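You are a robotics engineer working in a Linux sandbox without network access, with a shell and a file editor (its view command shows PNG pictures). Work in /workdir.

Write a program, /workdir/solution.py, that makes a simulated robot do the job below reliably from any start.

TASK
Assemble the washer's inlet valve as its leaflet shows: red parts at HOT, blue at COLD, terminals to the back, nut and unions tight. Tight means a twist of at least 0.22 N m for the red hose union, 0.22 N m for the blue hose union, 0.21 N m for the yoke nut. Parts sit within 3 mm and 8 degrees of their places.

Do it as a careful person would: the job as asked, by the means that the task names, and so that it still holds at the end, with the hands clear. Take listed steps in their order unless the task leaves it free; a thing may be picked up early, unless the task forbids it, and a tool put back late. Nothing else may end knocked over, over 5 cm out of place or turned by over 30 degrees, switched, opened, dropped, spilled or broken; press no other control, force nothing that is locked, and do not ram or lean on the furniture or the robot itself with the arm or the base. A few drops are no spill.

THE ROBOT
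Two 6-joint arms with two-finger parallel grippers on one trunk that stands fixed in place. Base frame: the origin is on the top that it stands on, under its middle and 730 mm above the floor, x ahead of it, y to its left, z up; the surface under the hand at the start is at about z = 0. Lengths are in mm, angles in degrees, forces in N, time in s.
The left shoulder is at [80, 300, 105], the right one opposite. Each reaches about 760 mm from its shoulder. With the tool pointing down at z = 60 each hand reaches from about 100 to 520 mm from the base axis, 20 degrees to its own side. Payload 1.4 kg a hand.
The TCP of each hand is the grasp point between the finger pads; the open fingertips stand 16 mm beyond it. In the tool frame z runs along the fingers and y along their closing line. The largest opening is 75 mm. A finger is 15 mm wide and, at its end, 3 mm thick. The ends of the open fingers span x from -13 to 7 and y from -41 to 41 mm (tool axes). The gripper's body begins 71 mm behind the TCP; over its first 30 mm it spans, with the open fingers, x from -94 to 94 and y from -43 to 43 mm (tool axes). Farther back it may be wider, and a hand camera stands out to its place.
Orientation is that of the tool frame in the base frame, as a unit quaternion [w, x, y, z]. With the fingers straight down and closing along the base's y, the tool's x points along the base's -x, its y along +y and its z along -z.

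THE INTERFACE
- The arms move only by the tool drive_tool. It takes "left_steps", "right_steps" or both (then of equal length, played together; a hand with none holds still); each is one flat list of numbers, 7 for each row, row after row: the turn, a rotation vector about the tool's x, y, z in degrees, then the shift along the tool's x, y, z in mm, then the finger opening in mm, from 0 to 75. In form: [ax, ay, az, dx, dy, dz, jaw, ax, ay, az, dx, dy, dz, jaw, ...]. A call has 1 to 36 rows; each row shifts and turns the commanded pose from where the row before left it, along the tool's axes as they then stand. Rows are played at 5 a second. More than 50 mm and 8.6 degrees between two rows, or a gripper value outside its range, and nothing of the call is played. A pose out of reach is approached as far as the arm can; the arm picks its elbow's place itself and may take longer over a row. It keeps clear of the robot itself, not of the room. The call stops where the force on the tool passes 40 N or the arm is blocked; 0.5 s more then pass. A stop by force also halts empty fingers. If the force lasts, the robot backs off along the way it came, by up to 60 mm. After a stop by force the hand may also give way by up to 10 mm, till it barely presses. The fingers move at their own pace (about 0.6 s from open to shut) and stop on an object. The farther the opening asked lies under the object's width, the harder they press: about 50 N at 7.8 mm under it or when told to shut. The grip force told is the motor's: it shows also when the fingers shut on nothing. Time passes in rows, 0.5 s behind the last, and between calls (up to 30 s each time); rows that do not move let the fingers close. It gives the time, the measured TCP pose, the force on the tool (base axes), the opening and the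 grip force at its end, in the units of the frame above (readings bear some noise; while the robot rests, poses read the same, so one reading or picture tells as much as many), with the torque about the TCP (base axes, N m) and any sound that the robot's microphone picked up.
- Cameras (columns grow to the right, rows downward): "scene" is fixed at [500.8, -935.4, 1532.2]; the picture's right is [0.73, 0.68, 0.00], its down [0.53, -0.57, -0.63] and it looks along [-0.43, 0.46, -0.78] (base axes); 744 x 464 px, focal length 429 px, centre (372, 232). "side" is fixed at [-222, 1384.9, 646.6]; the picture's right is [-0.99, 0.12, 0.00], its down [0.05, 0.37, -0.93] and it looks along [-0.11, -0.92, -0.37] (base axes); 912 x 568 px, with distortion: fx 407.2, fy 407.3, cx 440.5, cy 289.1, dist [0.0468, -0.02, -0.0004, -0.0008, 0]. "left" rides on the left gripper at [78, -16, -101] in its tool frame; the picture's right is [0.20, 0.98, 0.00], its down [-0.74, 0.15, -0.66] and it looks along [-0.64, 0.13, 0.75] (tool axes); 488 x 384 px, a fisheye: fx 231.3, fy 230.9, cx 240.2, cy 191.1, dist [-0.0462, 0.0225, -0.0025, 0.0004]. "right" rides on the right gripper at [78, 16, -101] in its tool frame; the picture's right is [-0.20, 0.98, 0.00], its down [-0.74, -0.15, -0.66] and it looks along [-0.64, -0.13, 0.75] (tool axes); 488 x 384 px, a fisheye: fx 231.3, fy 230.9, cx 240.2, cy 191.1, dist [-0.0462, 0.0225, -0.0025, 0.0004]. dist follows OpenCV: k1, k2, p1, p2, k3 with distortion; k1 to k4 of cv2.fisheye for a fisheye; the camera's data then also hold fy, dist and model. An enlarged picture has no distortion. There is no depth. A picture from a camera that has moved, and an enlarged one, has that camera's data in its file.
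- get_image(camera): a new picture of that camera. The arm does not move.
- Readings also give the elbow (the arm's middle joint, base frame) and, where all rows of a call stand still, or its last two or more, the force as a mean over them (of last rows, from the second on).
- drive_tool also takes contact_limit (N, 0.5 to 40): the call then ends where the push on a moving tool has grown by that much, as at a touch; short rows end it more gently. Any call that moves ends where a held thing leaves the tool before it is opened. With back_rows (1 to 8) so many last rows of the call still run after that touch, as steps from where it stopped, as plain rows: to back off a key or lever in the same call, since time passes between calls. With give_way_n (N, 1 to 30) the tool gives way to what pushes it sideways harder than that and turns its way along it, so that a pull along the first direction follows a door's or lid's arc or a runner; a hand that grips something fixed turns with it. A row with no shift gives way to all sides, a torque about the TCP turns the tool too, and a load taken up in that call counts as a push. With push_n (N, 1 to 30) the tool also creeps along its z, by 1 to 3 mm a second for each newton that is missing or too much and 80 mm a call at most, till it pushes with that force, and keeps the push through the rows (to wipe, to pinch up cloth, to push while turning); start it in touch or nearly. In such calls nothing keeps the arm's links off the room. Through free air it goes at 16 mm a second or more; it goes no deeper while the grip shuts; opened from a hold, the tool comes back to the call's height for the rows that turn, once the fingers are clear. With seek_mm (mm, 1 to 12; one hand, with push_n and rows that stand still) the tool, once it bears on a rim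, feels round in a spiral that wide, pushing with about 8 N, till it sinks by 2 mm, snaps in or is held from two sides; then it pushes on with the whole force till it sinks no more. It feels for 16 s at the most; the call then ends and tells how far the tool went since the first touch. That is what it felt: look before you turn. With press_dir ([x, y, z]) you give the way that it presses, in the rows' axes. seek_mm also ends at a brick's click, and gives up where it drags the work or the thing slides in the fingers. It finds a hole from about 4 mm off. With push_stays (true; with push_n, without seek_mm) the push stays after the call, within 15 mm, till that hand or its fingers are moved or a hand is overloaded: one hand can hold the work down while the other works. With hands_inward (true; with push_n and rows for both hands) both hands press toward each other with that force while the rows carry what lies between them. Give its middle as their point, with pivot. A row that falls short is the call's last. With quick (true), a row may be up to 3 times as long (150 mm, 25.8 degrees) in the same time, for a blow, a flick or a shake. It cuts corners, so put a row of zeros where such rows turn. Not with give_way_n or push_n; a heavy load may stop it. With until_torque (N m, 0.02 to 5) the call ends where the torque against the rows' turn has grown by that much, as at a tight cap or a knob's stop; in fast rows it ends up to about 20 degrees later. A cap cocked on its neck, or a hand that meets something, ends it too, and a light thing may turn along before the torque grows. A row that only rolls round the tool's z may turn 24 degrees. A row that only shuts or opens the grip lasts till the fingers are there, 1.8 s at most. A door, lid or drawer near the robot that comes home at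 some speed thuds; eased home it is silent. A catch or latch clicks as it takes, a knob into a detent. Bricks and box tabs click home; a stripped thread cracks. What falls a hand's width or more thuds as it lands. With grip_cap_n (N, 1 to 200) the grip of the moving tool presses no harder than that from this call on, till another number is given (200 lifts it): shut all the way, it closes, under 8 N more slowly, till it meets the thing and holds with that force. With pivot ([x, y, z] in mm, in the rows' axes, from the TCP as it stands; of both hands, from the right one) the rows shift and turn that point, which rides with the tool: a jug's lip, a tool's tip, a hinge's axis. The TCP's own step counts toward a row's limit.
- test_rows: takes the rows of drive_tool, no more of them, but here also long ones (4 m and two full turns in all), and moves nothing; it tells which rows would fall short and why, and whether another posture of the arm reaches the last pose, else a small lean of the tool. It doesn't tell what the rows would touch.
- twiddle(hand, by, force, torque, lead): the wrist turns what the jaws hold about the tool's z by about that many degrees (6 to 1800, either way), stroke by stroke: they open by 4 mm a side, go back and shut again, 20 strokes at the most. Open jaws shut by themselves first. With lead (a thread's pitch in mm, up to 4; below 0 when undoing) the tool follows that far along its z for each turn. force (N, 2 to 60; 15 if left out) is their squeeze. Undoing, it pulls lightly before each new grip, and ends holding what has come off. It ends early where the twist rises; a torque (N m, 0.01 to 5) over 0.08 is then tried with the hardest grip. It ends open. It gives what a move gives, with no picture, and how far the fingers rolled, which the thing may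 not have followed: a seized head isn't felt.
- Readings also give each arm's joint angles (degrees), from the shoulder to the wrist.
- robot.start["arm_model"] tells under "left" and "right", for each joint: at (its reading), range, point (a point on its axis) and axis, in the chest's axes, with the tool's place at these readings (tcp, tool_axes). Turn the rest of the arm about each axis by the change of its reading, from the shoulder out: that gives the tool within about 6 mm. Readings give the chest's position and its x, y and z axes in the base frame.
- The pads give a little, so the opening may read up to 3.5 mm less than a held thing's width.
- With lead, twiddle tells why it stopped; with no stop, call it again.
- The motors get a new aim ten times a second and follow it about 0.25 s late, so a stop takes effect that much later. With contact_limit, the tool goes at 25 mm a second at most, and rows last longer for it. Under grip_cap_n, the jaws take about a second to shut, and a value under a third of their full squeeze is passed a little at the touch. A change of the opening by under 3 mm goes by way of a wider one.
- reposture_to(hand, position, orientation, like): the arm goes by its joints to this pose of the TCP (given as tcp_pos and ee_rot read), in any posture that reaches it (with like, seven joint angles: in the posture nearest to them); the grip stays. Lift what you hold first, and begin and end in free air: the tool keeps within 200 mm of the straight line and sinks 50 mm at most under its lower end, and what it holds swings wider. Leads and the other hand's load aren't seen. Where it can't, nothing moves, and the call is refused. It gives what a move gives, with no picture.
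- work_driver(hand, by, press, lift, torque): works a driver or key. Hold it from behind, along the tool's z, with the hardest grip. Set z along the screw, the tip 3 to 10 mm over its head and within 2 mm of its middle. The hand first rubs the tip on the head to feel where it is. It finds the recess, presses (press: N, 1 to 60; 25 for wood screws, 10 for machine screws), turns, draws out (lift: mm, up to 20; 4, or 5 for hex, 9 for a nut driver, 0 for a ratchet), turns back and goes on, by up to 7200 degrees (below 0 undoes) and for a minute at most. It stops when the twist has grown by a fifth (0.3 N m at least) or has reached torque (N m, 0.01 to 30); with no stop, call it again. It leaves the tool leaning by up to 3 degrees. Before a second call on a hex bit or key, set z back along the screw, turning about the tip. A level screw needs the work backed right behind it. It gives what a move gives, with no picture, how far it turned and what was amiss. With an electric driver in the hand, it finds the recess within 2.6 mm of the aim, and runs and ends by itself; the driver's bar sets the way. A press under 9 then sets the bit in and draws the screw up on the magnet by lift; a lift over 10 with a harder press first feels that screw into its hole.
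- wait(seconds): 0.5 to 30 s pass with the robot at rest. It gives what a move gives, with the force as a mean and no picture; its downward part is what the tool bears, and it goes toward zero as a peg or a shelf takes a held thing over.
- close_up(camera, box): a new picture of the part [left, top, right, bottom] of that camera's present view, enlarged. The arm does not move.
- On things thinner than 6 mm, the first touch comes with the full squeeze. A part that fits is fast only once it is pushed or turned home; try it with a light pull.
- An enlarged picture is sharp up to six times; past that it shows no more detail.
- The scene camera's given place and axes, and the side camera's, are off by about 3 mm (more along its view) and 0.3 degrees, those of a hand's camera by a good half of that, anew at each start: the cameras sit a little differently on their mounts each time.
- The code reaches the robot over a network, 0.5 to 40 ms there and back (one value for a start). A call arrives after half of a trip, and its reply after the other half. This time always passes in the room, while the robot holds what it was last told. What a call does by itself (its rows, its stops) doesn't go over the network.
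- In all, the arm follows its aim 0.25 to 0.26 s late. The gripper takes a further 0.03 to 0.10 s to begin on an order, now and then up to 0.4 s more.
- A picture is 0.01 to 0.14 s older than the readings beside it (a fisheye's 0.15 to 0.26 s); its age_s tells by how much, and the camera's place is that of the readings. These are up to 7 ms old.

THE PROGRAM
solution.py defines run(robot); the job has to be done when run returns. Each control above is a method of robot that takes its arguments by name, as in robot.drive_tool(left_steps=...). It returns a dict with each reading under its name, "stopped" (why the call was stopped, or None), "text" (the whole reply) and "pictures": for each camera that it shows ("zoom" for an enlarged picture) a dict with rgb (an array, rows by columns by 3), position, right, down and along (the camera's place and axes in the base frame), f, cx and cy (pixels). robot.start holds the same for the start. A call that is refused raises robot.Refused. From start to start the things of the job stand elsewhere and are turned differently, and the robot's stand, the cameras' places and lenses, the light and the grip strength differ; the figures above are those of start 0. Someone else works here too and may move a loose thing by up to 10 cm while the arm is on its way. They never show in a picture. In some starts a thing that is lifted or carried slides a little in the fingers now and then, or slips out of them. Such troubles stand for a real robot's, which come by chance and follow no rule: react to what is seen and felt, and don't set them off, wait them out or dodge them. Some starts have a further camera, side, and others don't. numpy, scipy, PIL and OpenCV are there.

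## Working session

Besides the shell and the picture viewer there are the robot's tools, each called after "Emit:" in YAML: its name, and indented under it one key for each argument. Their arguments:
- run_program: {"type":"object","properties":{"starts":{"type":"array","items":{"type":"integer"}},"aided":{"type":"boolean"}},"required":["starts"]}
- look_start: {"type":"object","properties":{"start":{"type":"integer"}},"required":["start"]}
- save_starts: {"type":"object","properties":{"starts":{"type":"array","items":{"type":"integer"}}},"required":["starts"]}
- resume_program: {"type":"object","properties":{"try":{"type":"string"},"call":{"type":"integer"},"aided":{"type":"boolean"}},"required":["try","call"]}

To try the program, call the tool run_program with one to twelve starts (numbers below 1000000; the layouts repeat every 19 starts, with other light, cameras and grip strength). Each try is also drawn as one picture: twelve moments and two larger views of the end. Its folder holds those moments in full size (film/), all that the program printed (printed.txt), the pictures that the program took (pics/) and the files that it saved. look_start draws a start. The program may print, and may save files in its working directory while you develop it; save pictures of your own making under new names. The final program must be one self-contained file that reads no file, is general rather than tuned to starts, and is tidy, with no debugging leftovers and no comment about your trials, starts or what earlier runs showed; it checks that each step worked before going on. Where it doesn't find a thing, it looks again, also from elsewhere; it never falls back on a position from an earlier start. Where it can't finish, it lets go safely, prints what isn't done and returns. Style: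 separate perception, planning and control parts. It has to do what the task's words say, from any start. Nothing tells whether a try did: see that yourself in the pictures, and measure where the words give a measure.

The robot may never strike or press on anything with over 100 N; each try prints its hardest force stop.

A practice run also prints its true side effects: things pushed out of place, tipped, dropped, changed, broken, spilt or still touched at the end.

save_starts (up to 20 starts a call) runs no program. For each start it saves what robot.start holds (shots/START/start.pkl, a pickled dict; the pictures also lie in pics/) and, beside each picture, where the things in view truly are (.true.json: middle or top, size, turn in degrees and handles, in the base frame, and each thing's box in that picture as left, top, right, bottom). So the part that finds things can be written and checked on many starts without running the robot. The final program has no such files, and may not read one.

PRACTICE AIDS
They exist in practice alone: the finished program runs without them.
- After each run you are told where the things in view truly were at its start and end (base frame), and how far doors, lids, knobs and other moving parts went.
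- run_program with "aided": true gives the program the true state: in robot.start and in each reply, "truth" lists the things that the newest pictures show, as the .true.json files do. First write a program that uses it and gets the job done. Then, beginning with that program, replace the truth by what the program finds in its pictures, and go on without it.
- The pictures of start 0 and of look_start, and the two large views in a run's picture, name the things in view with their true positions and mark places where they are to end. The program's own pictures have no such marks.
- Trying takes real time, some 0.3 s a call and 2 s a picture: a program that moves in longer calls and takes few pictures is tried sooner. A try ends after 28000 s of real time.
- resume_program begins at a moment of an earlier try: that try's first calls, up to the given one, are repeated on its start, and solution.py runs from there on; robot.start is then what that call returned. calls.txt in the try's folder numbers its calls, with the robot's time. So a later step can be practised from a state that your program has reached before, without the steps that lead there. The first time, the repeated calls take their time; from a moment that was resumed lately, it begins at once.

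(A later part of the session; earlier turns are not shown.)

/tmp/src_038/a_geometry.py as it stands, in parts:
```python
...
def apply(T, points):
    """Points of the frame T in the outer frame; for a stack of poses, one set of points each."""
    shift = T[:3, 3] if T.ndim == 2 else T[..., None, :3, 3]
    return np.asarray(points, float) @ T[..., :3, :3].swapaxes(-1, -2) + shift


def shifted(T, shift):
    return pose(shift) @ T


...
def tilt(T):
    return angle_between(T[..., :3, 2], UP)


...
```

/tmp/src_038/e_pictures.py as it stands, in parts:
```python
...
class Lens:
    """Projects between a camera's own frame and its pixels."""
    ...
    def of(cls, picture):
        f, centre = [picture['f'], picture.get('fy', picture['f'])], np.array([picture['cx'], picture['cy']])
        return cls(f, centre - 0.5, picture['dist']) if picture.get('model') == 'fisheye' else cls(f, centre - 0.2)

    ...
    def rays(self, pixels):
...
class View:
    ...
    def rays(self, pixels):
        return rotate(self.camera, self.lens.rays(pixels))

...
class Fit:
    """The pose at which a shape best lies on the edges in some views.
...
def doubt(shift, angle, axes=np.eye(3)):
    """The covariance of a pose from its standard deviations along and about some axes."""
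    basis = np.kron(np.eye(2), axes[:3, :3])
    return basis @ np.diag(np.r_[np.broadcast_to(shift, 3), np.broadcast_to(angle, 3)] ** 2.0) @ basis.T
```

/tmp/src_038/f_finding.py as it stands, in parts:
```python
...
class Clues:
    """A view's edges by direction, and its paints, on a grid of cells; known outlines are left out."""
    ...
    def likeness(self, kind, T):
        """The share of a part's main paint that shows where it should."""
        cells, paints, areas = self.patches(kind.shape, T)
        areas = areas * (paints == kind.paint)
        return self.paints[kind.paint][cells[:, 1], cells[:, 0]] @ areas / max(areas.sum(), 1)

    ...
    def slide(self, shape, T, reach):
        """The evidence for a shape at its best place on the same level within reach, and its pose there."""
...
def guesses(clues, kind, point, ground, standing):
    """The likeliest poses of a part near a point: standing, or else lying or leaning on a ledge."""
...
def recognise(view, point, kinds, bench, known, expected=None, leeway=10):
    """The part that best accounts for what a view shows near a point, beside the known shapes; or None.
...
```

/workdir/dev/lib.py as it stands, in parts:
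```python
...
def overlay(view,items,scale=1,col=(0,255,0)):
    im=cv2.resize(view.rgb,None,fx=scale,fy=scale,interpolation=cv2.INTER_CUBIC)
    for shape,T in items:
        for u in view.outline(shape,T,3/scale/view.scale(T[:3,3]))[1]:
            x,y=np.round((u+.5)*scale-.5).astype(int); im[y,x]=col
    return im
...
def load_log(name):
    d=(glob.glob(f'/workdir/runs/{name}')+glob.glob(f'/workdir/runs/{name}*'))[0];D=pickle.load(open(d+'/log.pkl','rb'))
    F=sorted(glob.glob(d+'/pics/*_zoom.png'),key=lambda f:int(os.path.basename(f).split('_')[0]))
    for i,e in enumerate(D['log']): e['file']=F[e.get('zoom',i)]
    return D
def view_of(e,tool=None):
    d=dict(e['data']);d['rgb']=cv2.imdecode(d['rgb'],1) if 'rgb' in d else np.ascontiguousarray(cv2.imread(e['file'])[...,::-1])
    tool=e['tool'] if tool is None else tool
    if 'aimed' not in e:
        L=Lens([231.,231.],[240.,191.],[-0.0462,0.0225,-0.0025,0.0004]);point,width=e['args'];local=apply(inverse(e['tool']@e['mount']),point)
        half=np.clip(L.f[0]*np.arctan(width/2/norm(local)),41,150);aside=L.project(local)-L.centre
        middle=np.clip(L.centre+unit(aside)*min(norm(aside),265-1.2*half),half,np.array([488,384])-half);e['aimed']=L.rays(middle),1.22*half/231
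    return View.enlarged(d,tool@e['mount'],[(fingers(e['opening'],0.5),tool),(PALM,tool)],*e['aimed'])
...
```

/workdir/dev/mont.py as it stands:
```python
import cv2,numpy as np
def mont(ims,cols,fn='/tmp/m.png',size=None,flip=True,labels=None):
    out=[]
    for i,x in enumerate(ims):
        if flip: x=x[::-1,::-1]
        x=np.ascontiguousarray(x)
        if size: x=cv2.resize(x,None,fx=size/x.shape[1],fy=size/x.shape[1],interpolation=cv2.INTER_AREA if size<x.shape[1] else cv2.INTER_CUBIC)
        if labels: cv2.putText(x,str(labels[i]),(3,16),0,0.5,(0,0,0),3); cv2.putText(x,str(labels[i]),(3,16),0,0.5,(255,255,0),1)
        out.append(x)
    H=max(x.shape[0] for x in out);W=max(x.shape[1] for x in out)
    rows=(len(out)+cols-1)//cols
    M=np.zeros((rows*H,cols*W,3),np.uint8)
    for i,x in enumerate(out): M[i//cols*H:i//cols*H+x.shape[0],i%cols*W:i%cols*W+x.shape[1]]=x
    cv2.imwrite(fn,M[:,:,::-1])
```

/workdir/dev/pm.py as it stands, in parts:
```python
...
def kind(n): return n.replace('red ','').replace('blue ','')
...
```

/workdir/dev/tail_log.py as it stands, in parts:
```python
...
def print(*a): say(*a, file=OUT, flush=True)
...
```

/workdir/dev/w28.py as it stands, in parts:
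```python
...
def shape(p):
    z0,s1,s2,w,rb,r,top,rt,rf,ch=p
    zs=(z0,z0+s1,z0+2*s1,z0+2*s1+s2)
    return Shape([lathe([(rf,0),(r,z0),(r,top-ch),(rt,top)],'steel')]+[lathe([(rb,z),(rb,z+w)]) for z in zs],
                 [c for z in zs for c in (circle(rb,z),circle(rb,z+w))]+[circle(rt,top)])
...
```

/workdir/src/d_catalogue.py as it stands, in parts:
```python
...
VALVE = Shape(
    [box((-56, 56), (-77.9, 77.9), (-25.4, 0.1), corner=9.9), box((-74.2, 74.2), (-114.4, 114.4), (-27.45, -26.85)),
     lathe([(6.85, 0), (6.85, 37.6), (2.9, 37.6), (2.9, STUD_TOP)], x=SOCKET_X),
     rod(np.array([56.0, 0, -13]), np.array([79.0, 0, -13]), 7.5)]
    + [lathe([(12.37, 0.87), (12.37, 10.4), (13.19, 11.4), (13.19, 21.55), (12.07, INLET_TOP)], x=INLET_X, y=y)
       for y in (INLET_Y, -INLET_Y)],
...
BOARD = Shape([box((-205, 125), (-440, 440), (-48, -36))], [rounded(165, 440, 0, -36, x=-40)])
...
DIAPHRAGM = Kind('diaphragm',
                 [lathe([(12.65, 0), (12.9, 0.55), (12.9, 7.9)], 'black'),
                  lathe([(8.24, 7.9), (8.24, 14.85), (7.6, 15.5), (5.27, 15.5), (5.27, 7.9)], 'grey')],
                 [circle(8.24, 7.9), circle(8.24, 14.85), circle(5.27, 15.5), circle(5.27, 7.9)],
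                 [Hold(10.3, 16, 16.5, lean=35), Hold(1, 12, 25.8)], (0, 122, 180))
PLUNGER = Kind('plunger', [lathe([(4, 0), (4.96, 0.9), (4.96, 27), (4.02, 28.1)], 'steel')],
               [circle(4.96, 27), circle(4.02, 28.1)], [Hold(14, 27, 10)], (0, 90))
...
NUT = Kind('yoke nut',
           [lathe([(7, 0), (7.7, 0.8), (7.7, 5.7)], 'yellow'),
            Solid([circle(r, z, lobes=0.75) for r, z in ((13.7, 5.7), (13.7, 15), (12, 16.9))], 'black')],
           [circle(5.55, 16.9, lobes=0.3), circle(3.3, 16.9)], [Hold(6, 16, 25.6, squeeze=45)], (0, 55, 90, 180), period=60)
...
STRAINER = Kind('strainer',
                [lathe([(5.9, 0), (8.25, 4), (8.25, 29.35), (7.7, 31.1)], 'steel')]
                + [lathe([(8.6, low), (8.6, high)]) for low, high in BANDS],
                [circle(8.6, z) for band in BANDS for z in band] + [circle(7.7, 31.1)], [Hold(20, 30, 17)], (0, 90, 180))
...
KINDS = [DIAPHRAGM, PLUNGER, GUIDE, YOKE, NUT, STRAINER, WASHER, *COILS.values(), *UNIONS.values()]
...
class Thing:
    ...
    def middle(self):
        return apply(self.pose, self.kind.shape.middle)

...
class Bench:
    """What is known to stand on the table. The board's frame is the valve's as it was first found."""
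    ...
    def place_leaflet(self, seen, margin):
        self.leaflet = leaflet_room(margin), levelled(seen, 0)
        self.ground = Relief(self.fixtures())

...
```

View /tmp/m.png

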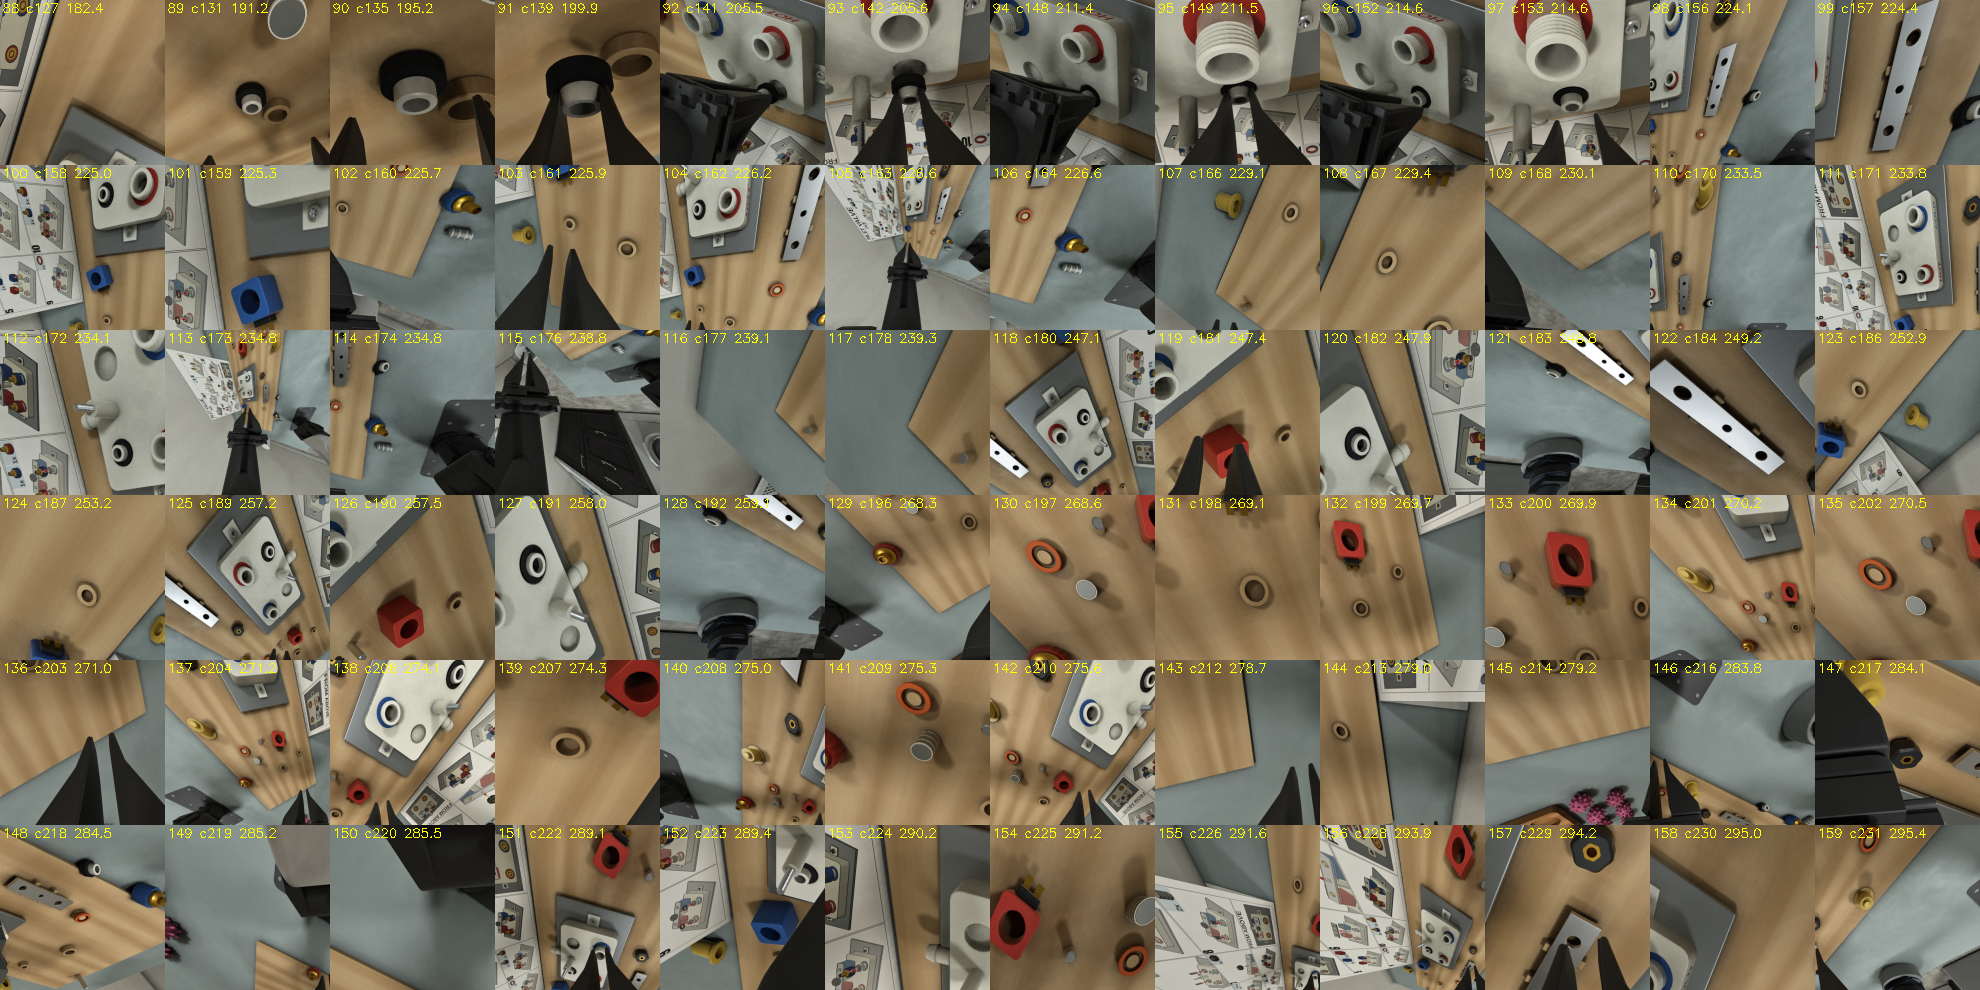

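```bash
cd /workdir; cat dev/show.py; ls -t dev/w*.py | head -3; cat dev/w36.py | head -60; cat runs/044_start395/pics/046_zoom.json; echo; cat runs/046_start395/pics/046_zoom.json; sed -n '/^def in_plain_view/,$p' src/h_planning.py
```

```text
from lib import *
# show.py run/i,j:k run/... [-c cols] [-s size] [-n]
A=sys.argv[1:];opt=lambda f,d:int(A[A.index(f)+1]) if f in A else d
SH={k.name:k.shape for k in KINDS};SH['valve']=VALVE
ims=[];lab=[]
for arg in [a for a in A if 'start' in a]:
    run,_,ids=arg.partition('/');L=load_log(run)['log']
    if not ids:
        print(' '.join(f"{i}:{e['tag']}"+('/'+e['fits'][-1][0].split()[-1][:5] if e.get('fits') else '') for i,e in enumerate(L)));continue
    for a in ids.split(','):
        for i in (range(*map(int,a.split(':'))) if ':' in a else [int(a)]):
            e=L[i];v=view_of(e)
            im=overlay(v,[(SH[n],v.camera@inverse(cam)@T) for n,T,cam,*_ in e['fits'][-2:] if '-n' not in A])*v.valid[...,None]
            h,w=im.shape[:2];m=min(h,w,560);im=im[(h-m)//2:(h+m)//2,(w-m)//2:(w+m)//2]
            ims.append(im);lab.append(f"{run[-2:]}/{i} {e['tag']} "+' '.join(f'{f[3]:.2f}' for f in e['fits'][-2:]))
if ims: mont(ims,opt('-c',4),size=opt('-s',400),labels=lab)
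dev/w36.py
dev/w35.py
dev/w34.py
from feas import *
st=Station(Kin(7));b=st.bench=bench_of(7);arm=st.arms[0]
for p in [t for t in b.things if t.kind is not UNIONS[COLD]]: b.things.remove(p)
p=b.things[0];T0=p.pose;m=p.middle
for a in range(0,360,30):
    p.pose=pose(m)@spin(a)@pose(-m)@T0;r=[]
    for mis in (0,1,3):
        tr=TransferPlanner(st.arms,b,p,STEPS[15],mis,None).best();r.append(tr and (float(tr.hold.width),tr.hold.draw,float(freedom(1,arm.readings_for(p.pose@tr.grip)).round(1)),float(freedom(1,arm.readings_for(backed_off(p.pose@tr.grip,30))).round(1))))
    print(round(heading(p.pose[:3,2])),r)

def in_plain_view(eyes, points):
    """Which points are near enough to each eye, and seen steeply enough."""
    rays = eyes[..., None, :] - points
    return (norm(rays) < 430) & (angle_between(rays, UP) < 42)


def plan_look(arm, points, worth, relief, blockers):
    """The tool pose from which the camera sees the greatest worth of points, and that worth."""
    bearing, out, height, lean, roll = grid(range(-60, 46, 15), [120, 200, 280, 360, 440], [130, 190, 250],
                                            [-10, 10, 30], [-80, -40, 0, 40, 80])
    bearing, out, roll = (bearing + RANDOM.uniform(-7, 7)) * arm.side, out + RANDOM.uniform(-30, 30), roll + RANDOM.uniform(-20, 20)
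    tools = pose(arm_base(arm.side) + np.c_[out * cos(bearing), out * sin(bearing), height],
                 turn('z', bearing) @ turn('y', -lean) @ turn('z', roll) @ DOWN)
    tools = tools[(np.abs(tools[:, 1, 3]) < 520) & (tools[:, 0, 3] > 130)]
    tools = tools[usable(arm, tools, relief, 18)]
    eyes, q = (tools @ arm.mount)[:, :3, 3], arm.readings_for(tools)
    seen = in_plain_view(eyes, points)
    ease = np.exp(-np.abs(q - arm.q).max(1) / 400)
    rough = np.argsort(-(seen @ worth) * ease)[:150]
    seen = seen[rough] & arm.sees(tools[rough], points, NARROW)
    best, most = None, 0.0
    for k in np.argsort(-(seen @ worth) * ease[rough])[:12]:
        i = rough[k]
        view = View.whole(arm.first_picture, tools[i] @ arm.mount, blockers + [(links(arm.side, q[i]), np.eye(4))])
        gain = worth[seen[k]] @ view.shows(points[seen[k]]) * ease[i]
        if gain > most:
            best, most = tools[i], gain
    return best, most

cat: runs/044_start395/pics/046_zoom.json: No such file or directory
cat: runs/046_start395/pics/046_zoom.json: No such file or directory
```

```bash
cd /workdir/dev; export OMP_NUM_THREADS=1 OPENBLAS_NUM_THREADS=1; cat lib.py; cat > w37.py <<'E'
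from lib import *
import json,os
def names(run): return sorted([f for f in os.listdir(run+'/pics') if f.endswith('zoom.png')],key=lambda f:int(f.split('_')[0]))
a,b='/workdir/runs/044_start395','/workdir/runs/046_start395'
for i in (18,19,20,21):
    print(i,[json.load(open(r+'/pics/'+names(r)[i][:-4]+'.json')) for r in (a,b)])
E
python3 w37.py
```

```text
import sys,pickle,os,time,glob,json
for f in sorted(glob.glob('/workdir/src/*.py')): exec(compile(open(f).read(),f,'exec'))
from mont import *
np.set_printoptions(precision=2,suppress=True,linewidth=170)
def load_start(s): return pickle.load(open(f'/workdir/shots/{s%19}/start.pkl','rb'))
class FakeRobot:
    def __init__(s,n): s.start=load_start(n)
def overlay(view,items,scale=1,col=(0,255,0)):
    im=cv2.resize(view.rgb,None,fx=scale,fy=scale,interpolation=cv2.INTER_CUBIC)
    for shape,T in items:
        for u in view.outline(shape,T,3/scale/view.scale(T[:3,3]))[1]:
            x,y=np.round((u+.5)*scale-.5).astype(int); im[y,x]=col
    return im
def truth(s):
    out={}
    for f in glob.glob(f'/workdir/shots/{s%19}/pics/*.true.json'):
        for t in json.load(open(f))['things']: out[(t['name'],tuple(t['centre']))]=t
    return list(out.values())
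def load_log(name):
    d=(glob.glob(f'/workdir/runs/{name}')+glob.glob(f'/workdir/runs/{name}*'))[0];D=pickle.load(open(d+'/log.pkl','rb'))
    F=sorted(glob.glob(d+'/pics/*_zoom.png'),key=lambda f:int(os.path.basename(f).split('_')[0]))
    for i,e in enumerate(D['log']): e['file']=F[e.get('zoom',i)]
    return D
def view_of(e,tool=None):
    d=dict(e['data']);d['rgb']=cv2.imdecode(d['rgb'],1) if 'rgb' in d else np.ascontiguousarray(cv2.imread(e['file'])[...,::-1])
    tool=e['tool'] if tool is None else tool
    if 'aimed' not in e:
        L=Lens([231.,231.],[240.,191.],[-0.0462,0.0225,-0.0025,0.0004]);point,width=e['args'];local=apply(inverse(e['tool']@e['mount']),point)
        half=np.clip(L.f[0]*np.arctan(width/2/norm(local)),41,150);aside=L.project(local)-L.centre
        middle=np.clip(L.centre+unit(aside)*min(norm(aside),265-1.2*half),half,np.array([488,384])-half);e['aimed']=L.rays(middle),1.22*half/231
    return View.enlarged(d,tool@e['mount'],[(fingers(e['opening'],0.5),tool),(PALM,tool)],*e['aimed'])
def recalibrate(D):
    class F: pass
    cal=Calibration();S=D['sightings'];cal.sightings=list(S[:-1]);cal.valve=D['valve']
    side,q,seen,w=S[-1];f=F();f.pose=cal.tool(side,q)@seen;f.information=w.T@w*4
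    cal.learn(side,q,f);return cal
def ortho(views,V,z,xs,ys,res=1.0):
    X,Y=np.meshgrid(np.arange(*xs,res),np.arange(*ys,res),indexing='ij')
    P=apply(V,np.stack([X.ravel(),Y.ravel(),0*X.ravel()],1));P[:,2]=z
    best=np.zeros(len(P));out=np.zeros((len(P),3),np.uint8)
    for v in views:
        ok=v.shows(P);d=v.eye-P;q=ok*v.lens.f[0]/norm(d)*unit(d)[:,2]**4
        uv=np.float32(v.project(P)).reshape(*X.shape,2);im=cv2.remap(v.rgb,uv[...,0],uv[...,1],cv2.INTER_LINEAR).reshape(-1,3)
        m=q>best;out[m]=im[m];best[m]=q[m]
    im=out.reshape(*X.shape,3)[::-1,::-1].copy()
    for x in range(int(np.ceil(xs[0]/50))*50,xs[1],50):
        r=int((xs[1]-x)/res)-1;im[r,::6]=(0,255,0);cv2.putText(im,str(x),(2,r),0,.45,(255,255,0),1)
    for y in range(int(np.ceil(ys[0]/50))*50,ys[1],50):
        c=int((ys[1]-y)/res)-1;im[::6,c]=(0,255,0);cv2.putText(im,str(y),(c,12),0,.45,(255,255,0),1)
    return im
18 [{'position': [274.9, 158.3, 359.9], 'right': [-0.8503, -0.1569, -0.5025], 'down': [-0.3908, 0.8275, 0.4029], 'along': [0.3526, 0.539, -0.765], 'f': 230.4, 'cx': -6.3, 'cy': 493.9, 'age_s': 0.2}, {'position': [302.2, -210.9, 311.2], 'right': [-0.0167, 0.9955, 0.0936], 'down': [0.3248, -0.0831, 0.9421], 'along': [0.9456, 0.0462, -0.3219], 'f': 165.4, 'cx': 133.0, 'cy': 354.6, 'age_s': 0.177}]
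19 [{'position': [274.9, 158.3, 359.9], 'right': [-0.8503, -0.1568, -0.5025], 'down': [-0.3907, 0.8276, 0.4029], 'along': [0.3527, 0.539, -0.7649], 'f': 759.2, 'cx': -378.8, 'cy': 352.1, 'age_s': 0.201}, {'position': [275.3, 159.5, 358.8], 'right': [-0.8507, -0.152, -0.5032], 'down': [-0.3875, 0.8282, 0.405], 'along': [0.3552, 0.5396, -0.7633], 'f': 230.4, 'cx': -6.3, 'cy': 493.9, 'age_s': 0.218}]
20 [{'position': [274.8, 158.3, 360.0], 'right': [-0.8502, -0.1569, -0.5026], 'down': [-0.3908, 0.8277, 0.4026], 'along': [0.3528, 0.5388, -0.765], 'f': 274.2, 'cx': -100.3, 'cy': 587.9, 'age_s': 0.198}, {'position': [276.0, 159.2, 359.4], 'right': [-0.8499, -0.1595, -0.5022], 'down': [-0.3926, 0.8274, 0.4015], 'along': [0.3515, 0.5384, -0.7658], 'f': 745.2, 'cx': -379.9, 'cy': 355.7, 'age_s': 0.196}]
21 [{'position': [274.8, 158.2, 360.0], 'right': [-0.8501, -0.157, -0.5027], 'down': [-0.3908, 0.8277, 0.4025], 'along': [0.353, 0.5387, -0.765], 'f': 282.9, 'cx': -118.9, 'cy': 606.5, 'age_s': 0.215}, {'position': [275.7, 158.6, 360.2], 'right': [-0.8493, -0.1591, -0.5035], 'down': [-0.3923, 0.8282, 0.4002], 'along': [0.3533, 0.5373, -0.7658], 'f': 268.4, 'cx': -87.7, 'cy': 575.4, 'age_s': 0.197}]
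```

```bash
cd /workdir/dev; export OMP_NUM_THREADS=1 OPENBLAS_NUM_THREADS=1; cat > w37.py <<'E'
from lib import *
def names(run): return sorted([f for f in os.listdir(run+'/pics') if f.endswith('zoom.png')],key=lambda f:int(f.split('_')[0]))
a='/workdir/runs/044_start395'
L=load_log('046_start395')['log'];e=dict(L[20]);b=Bench(e['valve']);b.place_leaflet(e['leaflet'],7)
ims=[];lab=[]
for i in (20,21):
    e['file']=a+'/pics/'+names(a)[i];e['data']=json.load(open(e['file'][:-4]+'.json'))
    h,w=cv2.imread(e['file']).shape[:2];ax=Lens.of(e['data']).rays(np.array([w/2,h/2]))
    if i==20: ax=L[20]['aimed'][0]
    else: ax=L[21]['aimed'][0]
    e['aimed']=ax,L[20]['aimed'][1]
    v=view_of(e)
    for p in ([192,138,22],[194,125,22]):
      for ks in [KINDS]+[[k] for k in (DIAPHRAGM,NUT,PLUNGER,STRAINER)]:
        f=recognise(v,np.array(p,float),ks,b,[])
        print(i,p,len(ks)==1 and ks[0].name,f and (f.kind.name,f.middle.round(),round(tilt(f.pose)),round(f.trust,2)))
        if len(ks)>1: ims.append(overlay(v,[(f.kind.shape,f.pose)] if f else []));lab.append(str(f and f.kind.name))
mont(ims,4,size=450,labels=lab)
E
python3 w37.py
```

```text
20 [192, 138, 22] False ('diaphragm', array([196., 133.,  14.]), 42, np.float64(0.68))
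20 [192, 138, 22] diaphragm ('diaphragm', array([196., 133.,  14.]), 42, np.float64(0.68))
20 [192, 138, 22] yoke nut None
20 [192, 138, 22] plunger ('plunger', array([191., 131.,  15.]), 18, np.float64(0.39))
20 [192, 138, 22] strainer ('strainer', array([192., 133.,  17.]), 19, np.float64(0.37))
20 [194, 125, 22] False ('diaphragm', array([196., 133.,  14.]), 42, np.float64(0.68))
20 [194, 125, 22] diaphragm ('diaphragm', array([196., 133.,  14.]), 42, np.float64(0.68))
20 [194, 125, 22] yoke nut None
20 [194, 125, 22] plunger ('plunger', array([191., 131.,  15.]), 18, np.float64(0.38))
20 [194, 125, 22] strainer ('strainer', array([193., 133.,  16.]), 169, np.float64(0.41))
21 [192, 138, 22] False ('diaphragm', array([196., 133.,  14.]), 42, np.float64(0.69))
21 [192, 138, 22] diaphragm ('diaphragm', array([196., 133.,  14.]), 42, np.float64(0.69))
21 [192, 138, 22] yoke nut None
21 [192, 138, 22] plunger ('plunger', array([191., 131.,  15.]), 18, np.float64(0.39))
21 [192, 138, 22] strainer ('strainer', array([191., 133.,  16.]), 176, np.float64(0.31))
21 [194, 125, 22] False ('diaphragm', array([196., 133.,  14.]), 42, np.float64(0.69))
21 [194, 125, 22] diaphragm ('diaphragm', array([196., 133.,  14.]), 42, np.float64(0.69))
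21 [194, 125, 22] yoke nut ('yoke nut', array([202., 135.,  13.]), 57, np.float64(0.34))
21 [194, 125, 22] plunger ('plunger', array([191., 131.,  15.]), 18, np.float64(0.39))
21 [194, 125, 22] strainer ('strainer', array([191., 133.,  16.]), 176, np.float64(0.31))
```

View /tmp/m.png

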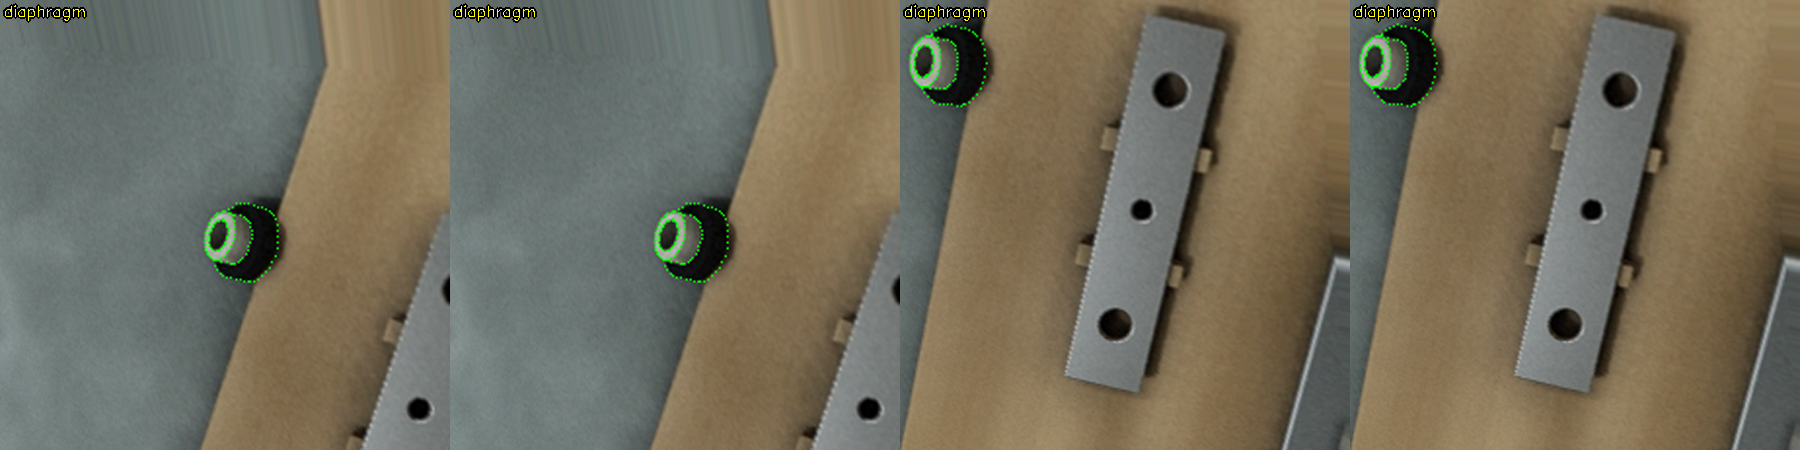

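```bash
cd /workdir/dev; export OMP_NUM_THREADS=1 OPENBLAS_NUM_THREADS=1; cat > w38.py <<'E'
from lib import *
def names(run): return sorted([f for f in os.listdir(run+'/pics') if f.endswith('zoom.png')],key=lambda f:int(f.split('_')[0]))
a='/workdir/runs/044_start395'
L=load_log('046_start395')['log'];e=dict(L[20]);b=Bench(e['valve']);b.place_leaflet(e['leaflet'],7)
e['file']=a+'/pics/'+names(a)[20];e['data']=json.load(open(e['file'][:-4]+'.json'))
rng=np.random.default_rng(int(sys.argv[1]))
for k in range(20):
    v=view_of(e);d=rng.normal(0,1,3)*[3,3,2];v.camera=shifted(v.camera,d);p=np.array([192,138,22.])+d*[1,1,0]+rng.normal(0,2,3)*[1,1,0]
    f=recognise(v,p,KINDS,b,[])
    print(d.round(1),f and (f.kind.name,f.middle.round(),round(tilt(f.pose)),round(float(f.trust),2)))
E
python3 w38.py 0 > /tmp/a & python3 w38.py 1 > /tmp/b; wait; cat /tmp/a /tmp/b
```

```text
[ 0.4 -0.4  1.3] ('diaphragm', array([196., 133.,  14.]), 42, 0.67)
[ 3.9  2.8 -1.4] ('diaphragm', array([200., 136.,  14.]), 42, 0.68)
[-7.  -0.7 -2.5] ('diaphragm', array([190., 133.,  14.]), 42, 0.68)
[ 1.2  3.1 -0.3] ('diaphragm', array([198., 136.,  14.]), 42, 0.68)
[ 2.7  0.3 -1.5] ('diaphragm', array([199., 134.,  14.]), 42, 0.68)
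[-3.  -0.6 -0.3] ('diaphragm', array([193., 133.,  14.]), 42, 0.68)
[-2.  -0.4  1.6] ('diaphragm', array([194., 133.,  14.]), 42, 0.67)
[4.  2.3 0.5] ('diaphragm', array([200., 136.,  14.]), 42, 0.68)
[5.4 3.9 0.7] ('diaphragm', array([202., 137.,  14.]), 42, 0.67)
[-3.9  1.2  0.9] ('diaphragm', array([192., 134.,  14.]), 42, 0.68)
[-1.3 -3.5  3.5] ('strainer', array([191., 130.,  15.]), 167, 0.57)
[4.8 4.  1.3] ('diaphragm', array([201., 137.,  14.]), 42, 0.68)
[ 3.  -1.9  3.6] ('diaphragm', array([199., 131.,  15.]), 42, 0.66)
[0.1 6.  0.4] ('diaphragm', array([196., 139.,  14.]), 42, 0.68)
[-3.8  1.9  1.2] ('diaphragm', array([192., 135.,  14.]), 42, 0.67)
[-0.9  4.7 -0.9] ('diaphragm', array([196., 138.,  14.]), 42, 0.68)
[ 0.5 -1.8 -2.7] ('diaphragm', array([197., 132.,  14.]), 42, 0.67)
[-0.5 -3.2  1.7] ('diaphragm', array([195., 130.,  14.]), 42, 0.68)
[-6.8  1.2 -1.2] ('diaphragm', array([190., 135.,  14.]), 42, 0.67)
[ 2.1 -2.3  2.8] ('diaphragm', array([198., 131.,  15.]), 42, 0.67)
[1.  2.5 0.7] ('diaphragm', array([197., 136.,  14.]), 42, 0.67)
[-1.6  1.7  0.7] ('diaphragm', array([195., 135.,  14.]), 42, 0.68)
[-2.2 -0.5 -1. ] ('diaphragm', array([194., 133.,  14.]), 42, 0.69)
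[-2.3 -0.8  0. ] ('diaphragm', array([194., 132.,  14.]), 42, 0.68)
[-8.1 -5.7 -0.3] ('diaphragm', array([188., 128.,  14.]), 42, 0.68)
[ 6.4 -3.3 -0.8] ('diaphragm', array([203., 130.,  14.]), 42, 0.69)
[-1.5 -4.9  0.3] ('diaphragm', array([195., 128.,  14.]), 42, 0.68)
[-0.2 -2.8 -0.2] ('diaphragm', array([196., 130.,  14.]), 42, 0.68)
[1.8 2.7 0.6] ('diaphragm', array([198., 136.,  14.]), 42, 0.68)
[ 2.6 -3.2  1.8] ('diaphragm', array([199., 130.,  14.]), 42, 0.67)
[ 0.2  0.8 -2. ] ('diaphragm', array([197., 134.,  14.]), 42, 0.68)
[ 0.7  2.3 -3.3] ('diaphragm', array([198., 136.,  14.]), 43, 0.66)
[-2.4  2.3  0.5] ('diaphragm', array([194., 135.,  14.]), 42, 0.68)
[-0.3 -1.3  1.6] ('diaphragm', array([196., 132.,  14.]), 42, 0.68)
[ 2.7  2.  -1.3] ('diaphragm', array([199., 135.,  14.]), 42, 0.67)
[ 2.6  0.8 -0.2] ('diaphragm', array([199., 134.,  14.]), 42, 0.68)
[-0.4  0.1 -2.9] ('diaphragm', array([196., 134.,  14.]), 42, 0.68)
[-0.4  2.   2.4] ('diaphragm', array([195., 135.,  14.]), 42, 0.67)
[ 5.3 -0.3 -1.4] ('diaphragm', array([202., 133.,  14.]), 42, 0.68)
[ 0.1  0.  -1.4] ('diaphragm', array([197., 133.,  14.]), 42, 0.68)
```

```bash
cd /workdir/dev; export OMP_NUM_THREADS=1 OPENBLAS_NUM_THREADS=1; cat > w39.py <<'E'
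from lib import *
def names(run): return sorted([f for f in os.listdir(run+'/pics') if f.endswith('zoom.png')],key=lambda f:int(f.split('_')[0]))
a='/workdir/runs/044_start395'
L=load_log('046_start395')['log'];e=dict(L[20]);b=Bench(e['valve']);b.place_leaflet(e['leaflet'],7)
e['file']=a+'/pics/'+names(a)[20];e['data']=json.load(open(e['file'][:-4]+'.json'))
rng=np.random.default_rng(0);ims=[]
for k in range(11):
    v=view_of(e);d=rng.normal(0,1,3)*[3,3,2];v.camera=shifted(v.camera,d);p=np.array([192,138,22.])+d*[1,1,0]+rng.normal(0,2,3)*[1,1,0]
    if k not in (9,10): continue
    clues=Clues(v,p,[(VALVE,b.valve),(BOARD,b.board)])
    for kind in (DIAPHRAGM,STRAINER):
        for g in guesses(clues,kind,p,b.ground,False):
            level=tilt(g)<3;fit=Fit(kind.shape,g,[v],doubt((3,3,1),(0.3,0.3,8) if level else 4),(2,1,0.6,0.4))
            print(k,kind.name,round(tilt(g)),apply(g,kind.shape.middle).round(),round(fit.score,2),round(clues.slide(kind.shape,fit.pose,0)[0],1),round(clues.likeness(kind,fit.pose),2))
    f=recognise(v,p,KINDS,b,[]);ims.append(overlay(v,[(f.kind.shape,f.pose)],2))
mont(ims,2,size=700,labels=['a','b'])
E
python3 w39.py
```

```text
9 diaphragm 20 [191. 134.  12.] 0.55 97.7 0.86
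9 diaphragm 42 [192. 135.  14.] 0.78 105.5 1.0
9 diaphragm 42 [192. 134.  14.] 0.8 105.9 1.0
9 diaphragm 20 [191. 135.  12.] 0.5 94.8 0.86
9 strainer 20 [189. 134.  17.] 0.5 104.5 0.9
9 strainer 180 [187. 134.  16.] 0.64 113.0 0.94
9 strainer 20 [193. 131.  17.] 0.33 101.3 0.9
9 strainer 20 [191. 132.  17.] 0.51 84.1 0.86
10 diaphragm 20 [192. 129.  12.] 0.53 95.1 0.88
10 diaphragm 42 [194. 130.  14.] 0.78 102.0 1.0
10 diaphragm 42 [194. 129.  14.] 0.78 102.7 1.0
10 diaphragm 20 [193. 130.  12.] 0.49 91.0 0.87
10 strainer 20 [191. 130.  17.] 0.51 110.7 0.86
10 strainer 180 [189. 129.  16.] 0.69 124.1 0.89
10 strainer 20 [198. 129.  17.] 0.36 80.8 0.83
10 strainer 20 [193. 127.  17.] 0.32 104.5 0.86
```

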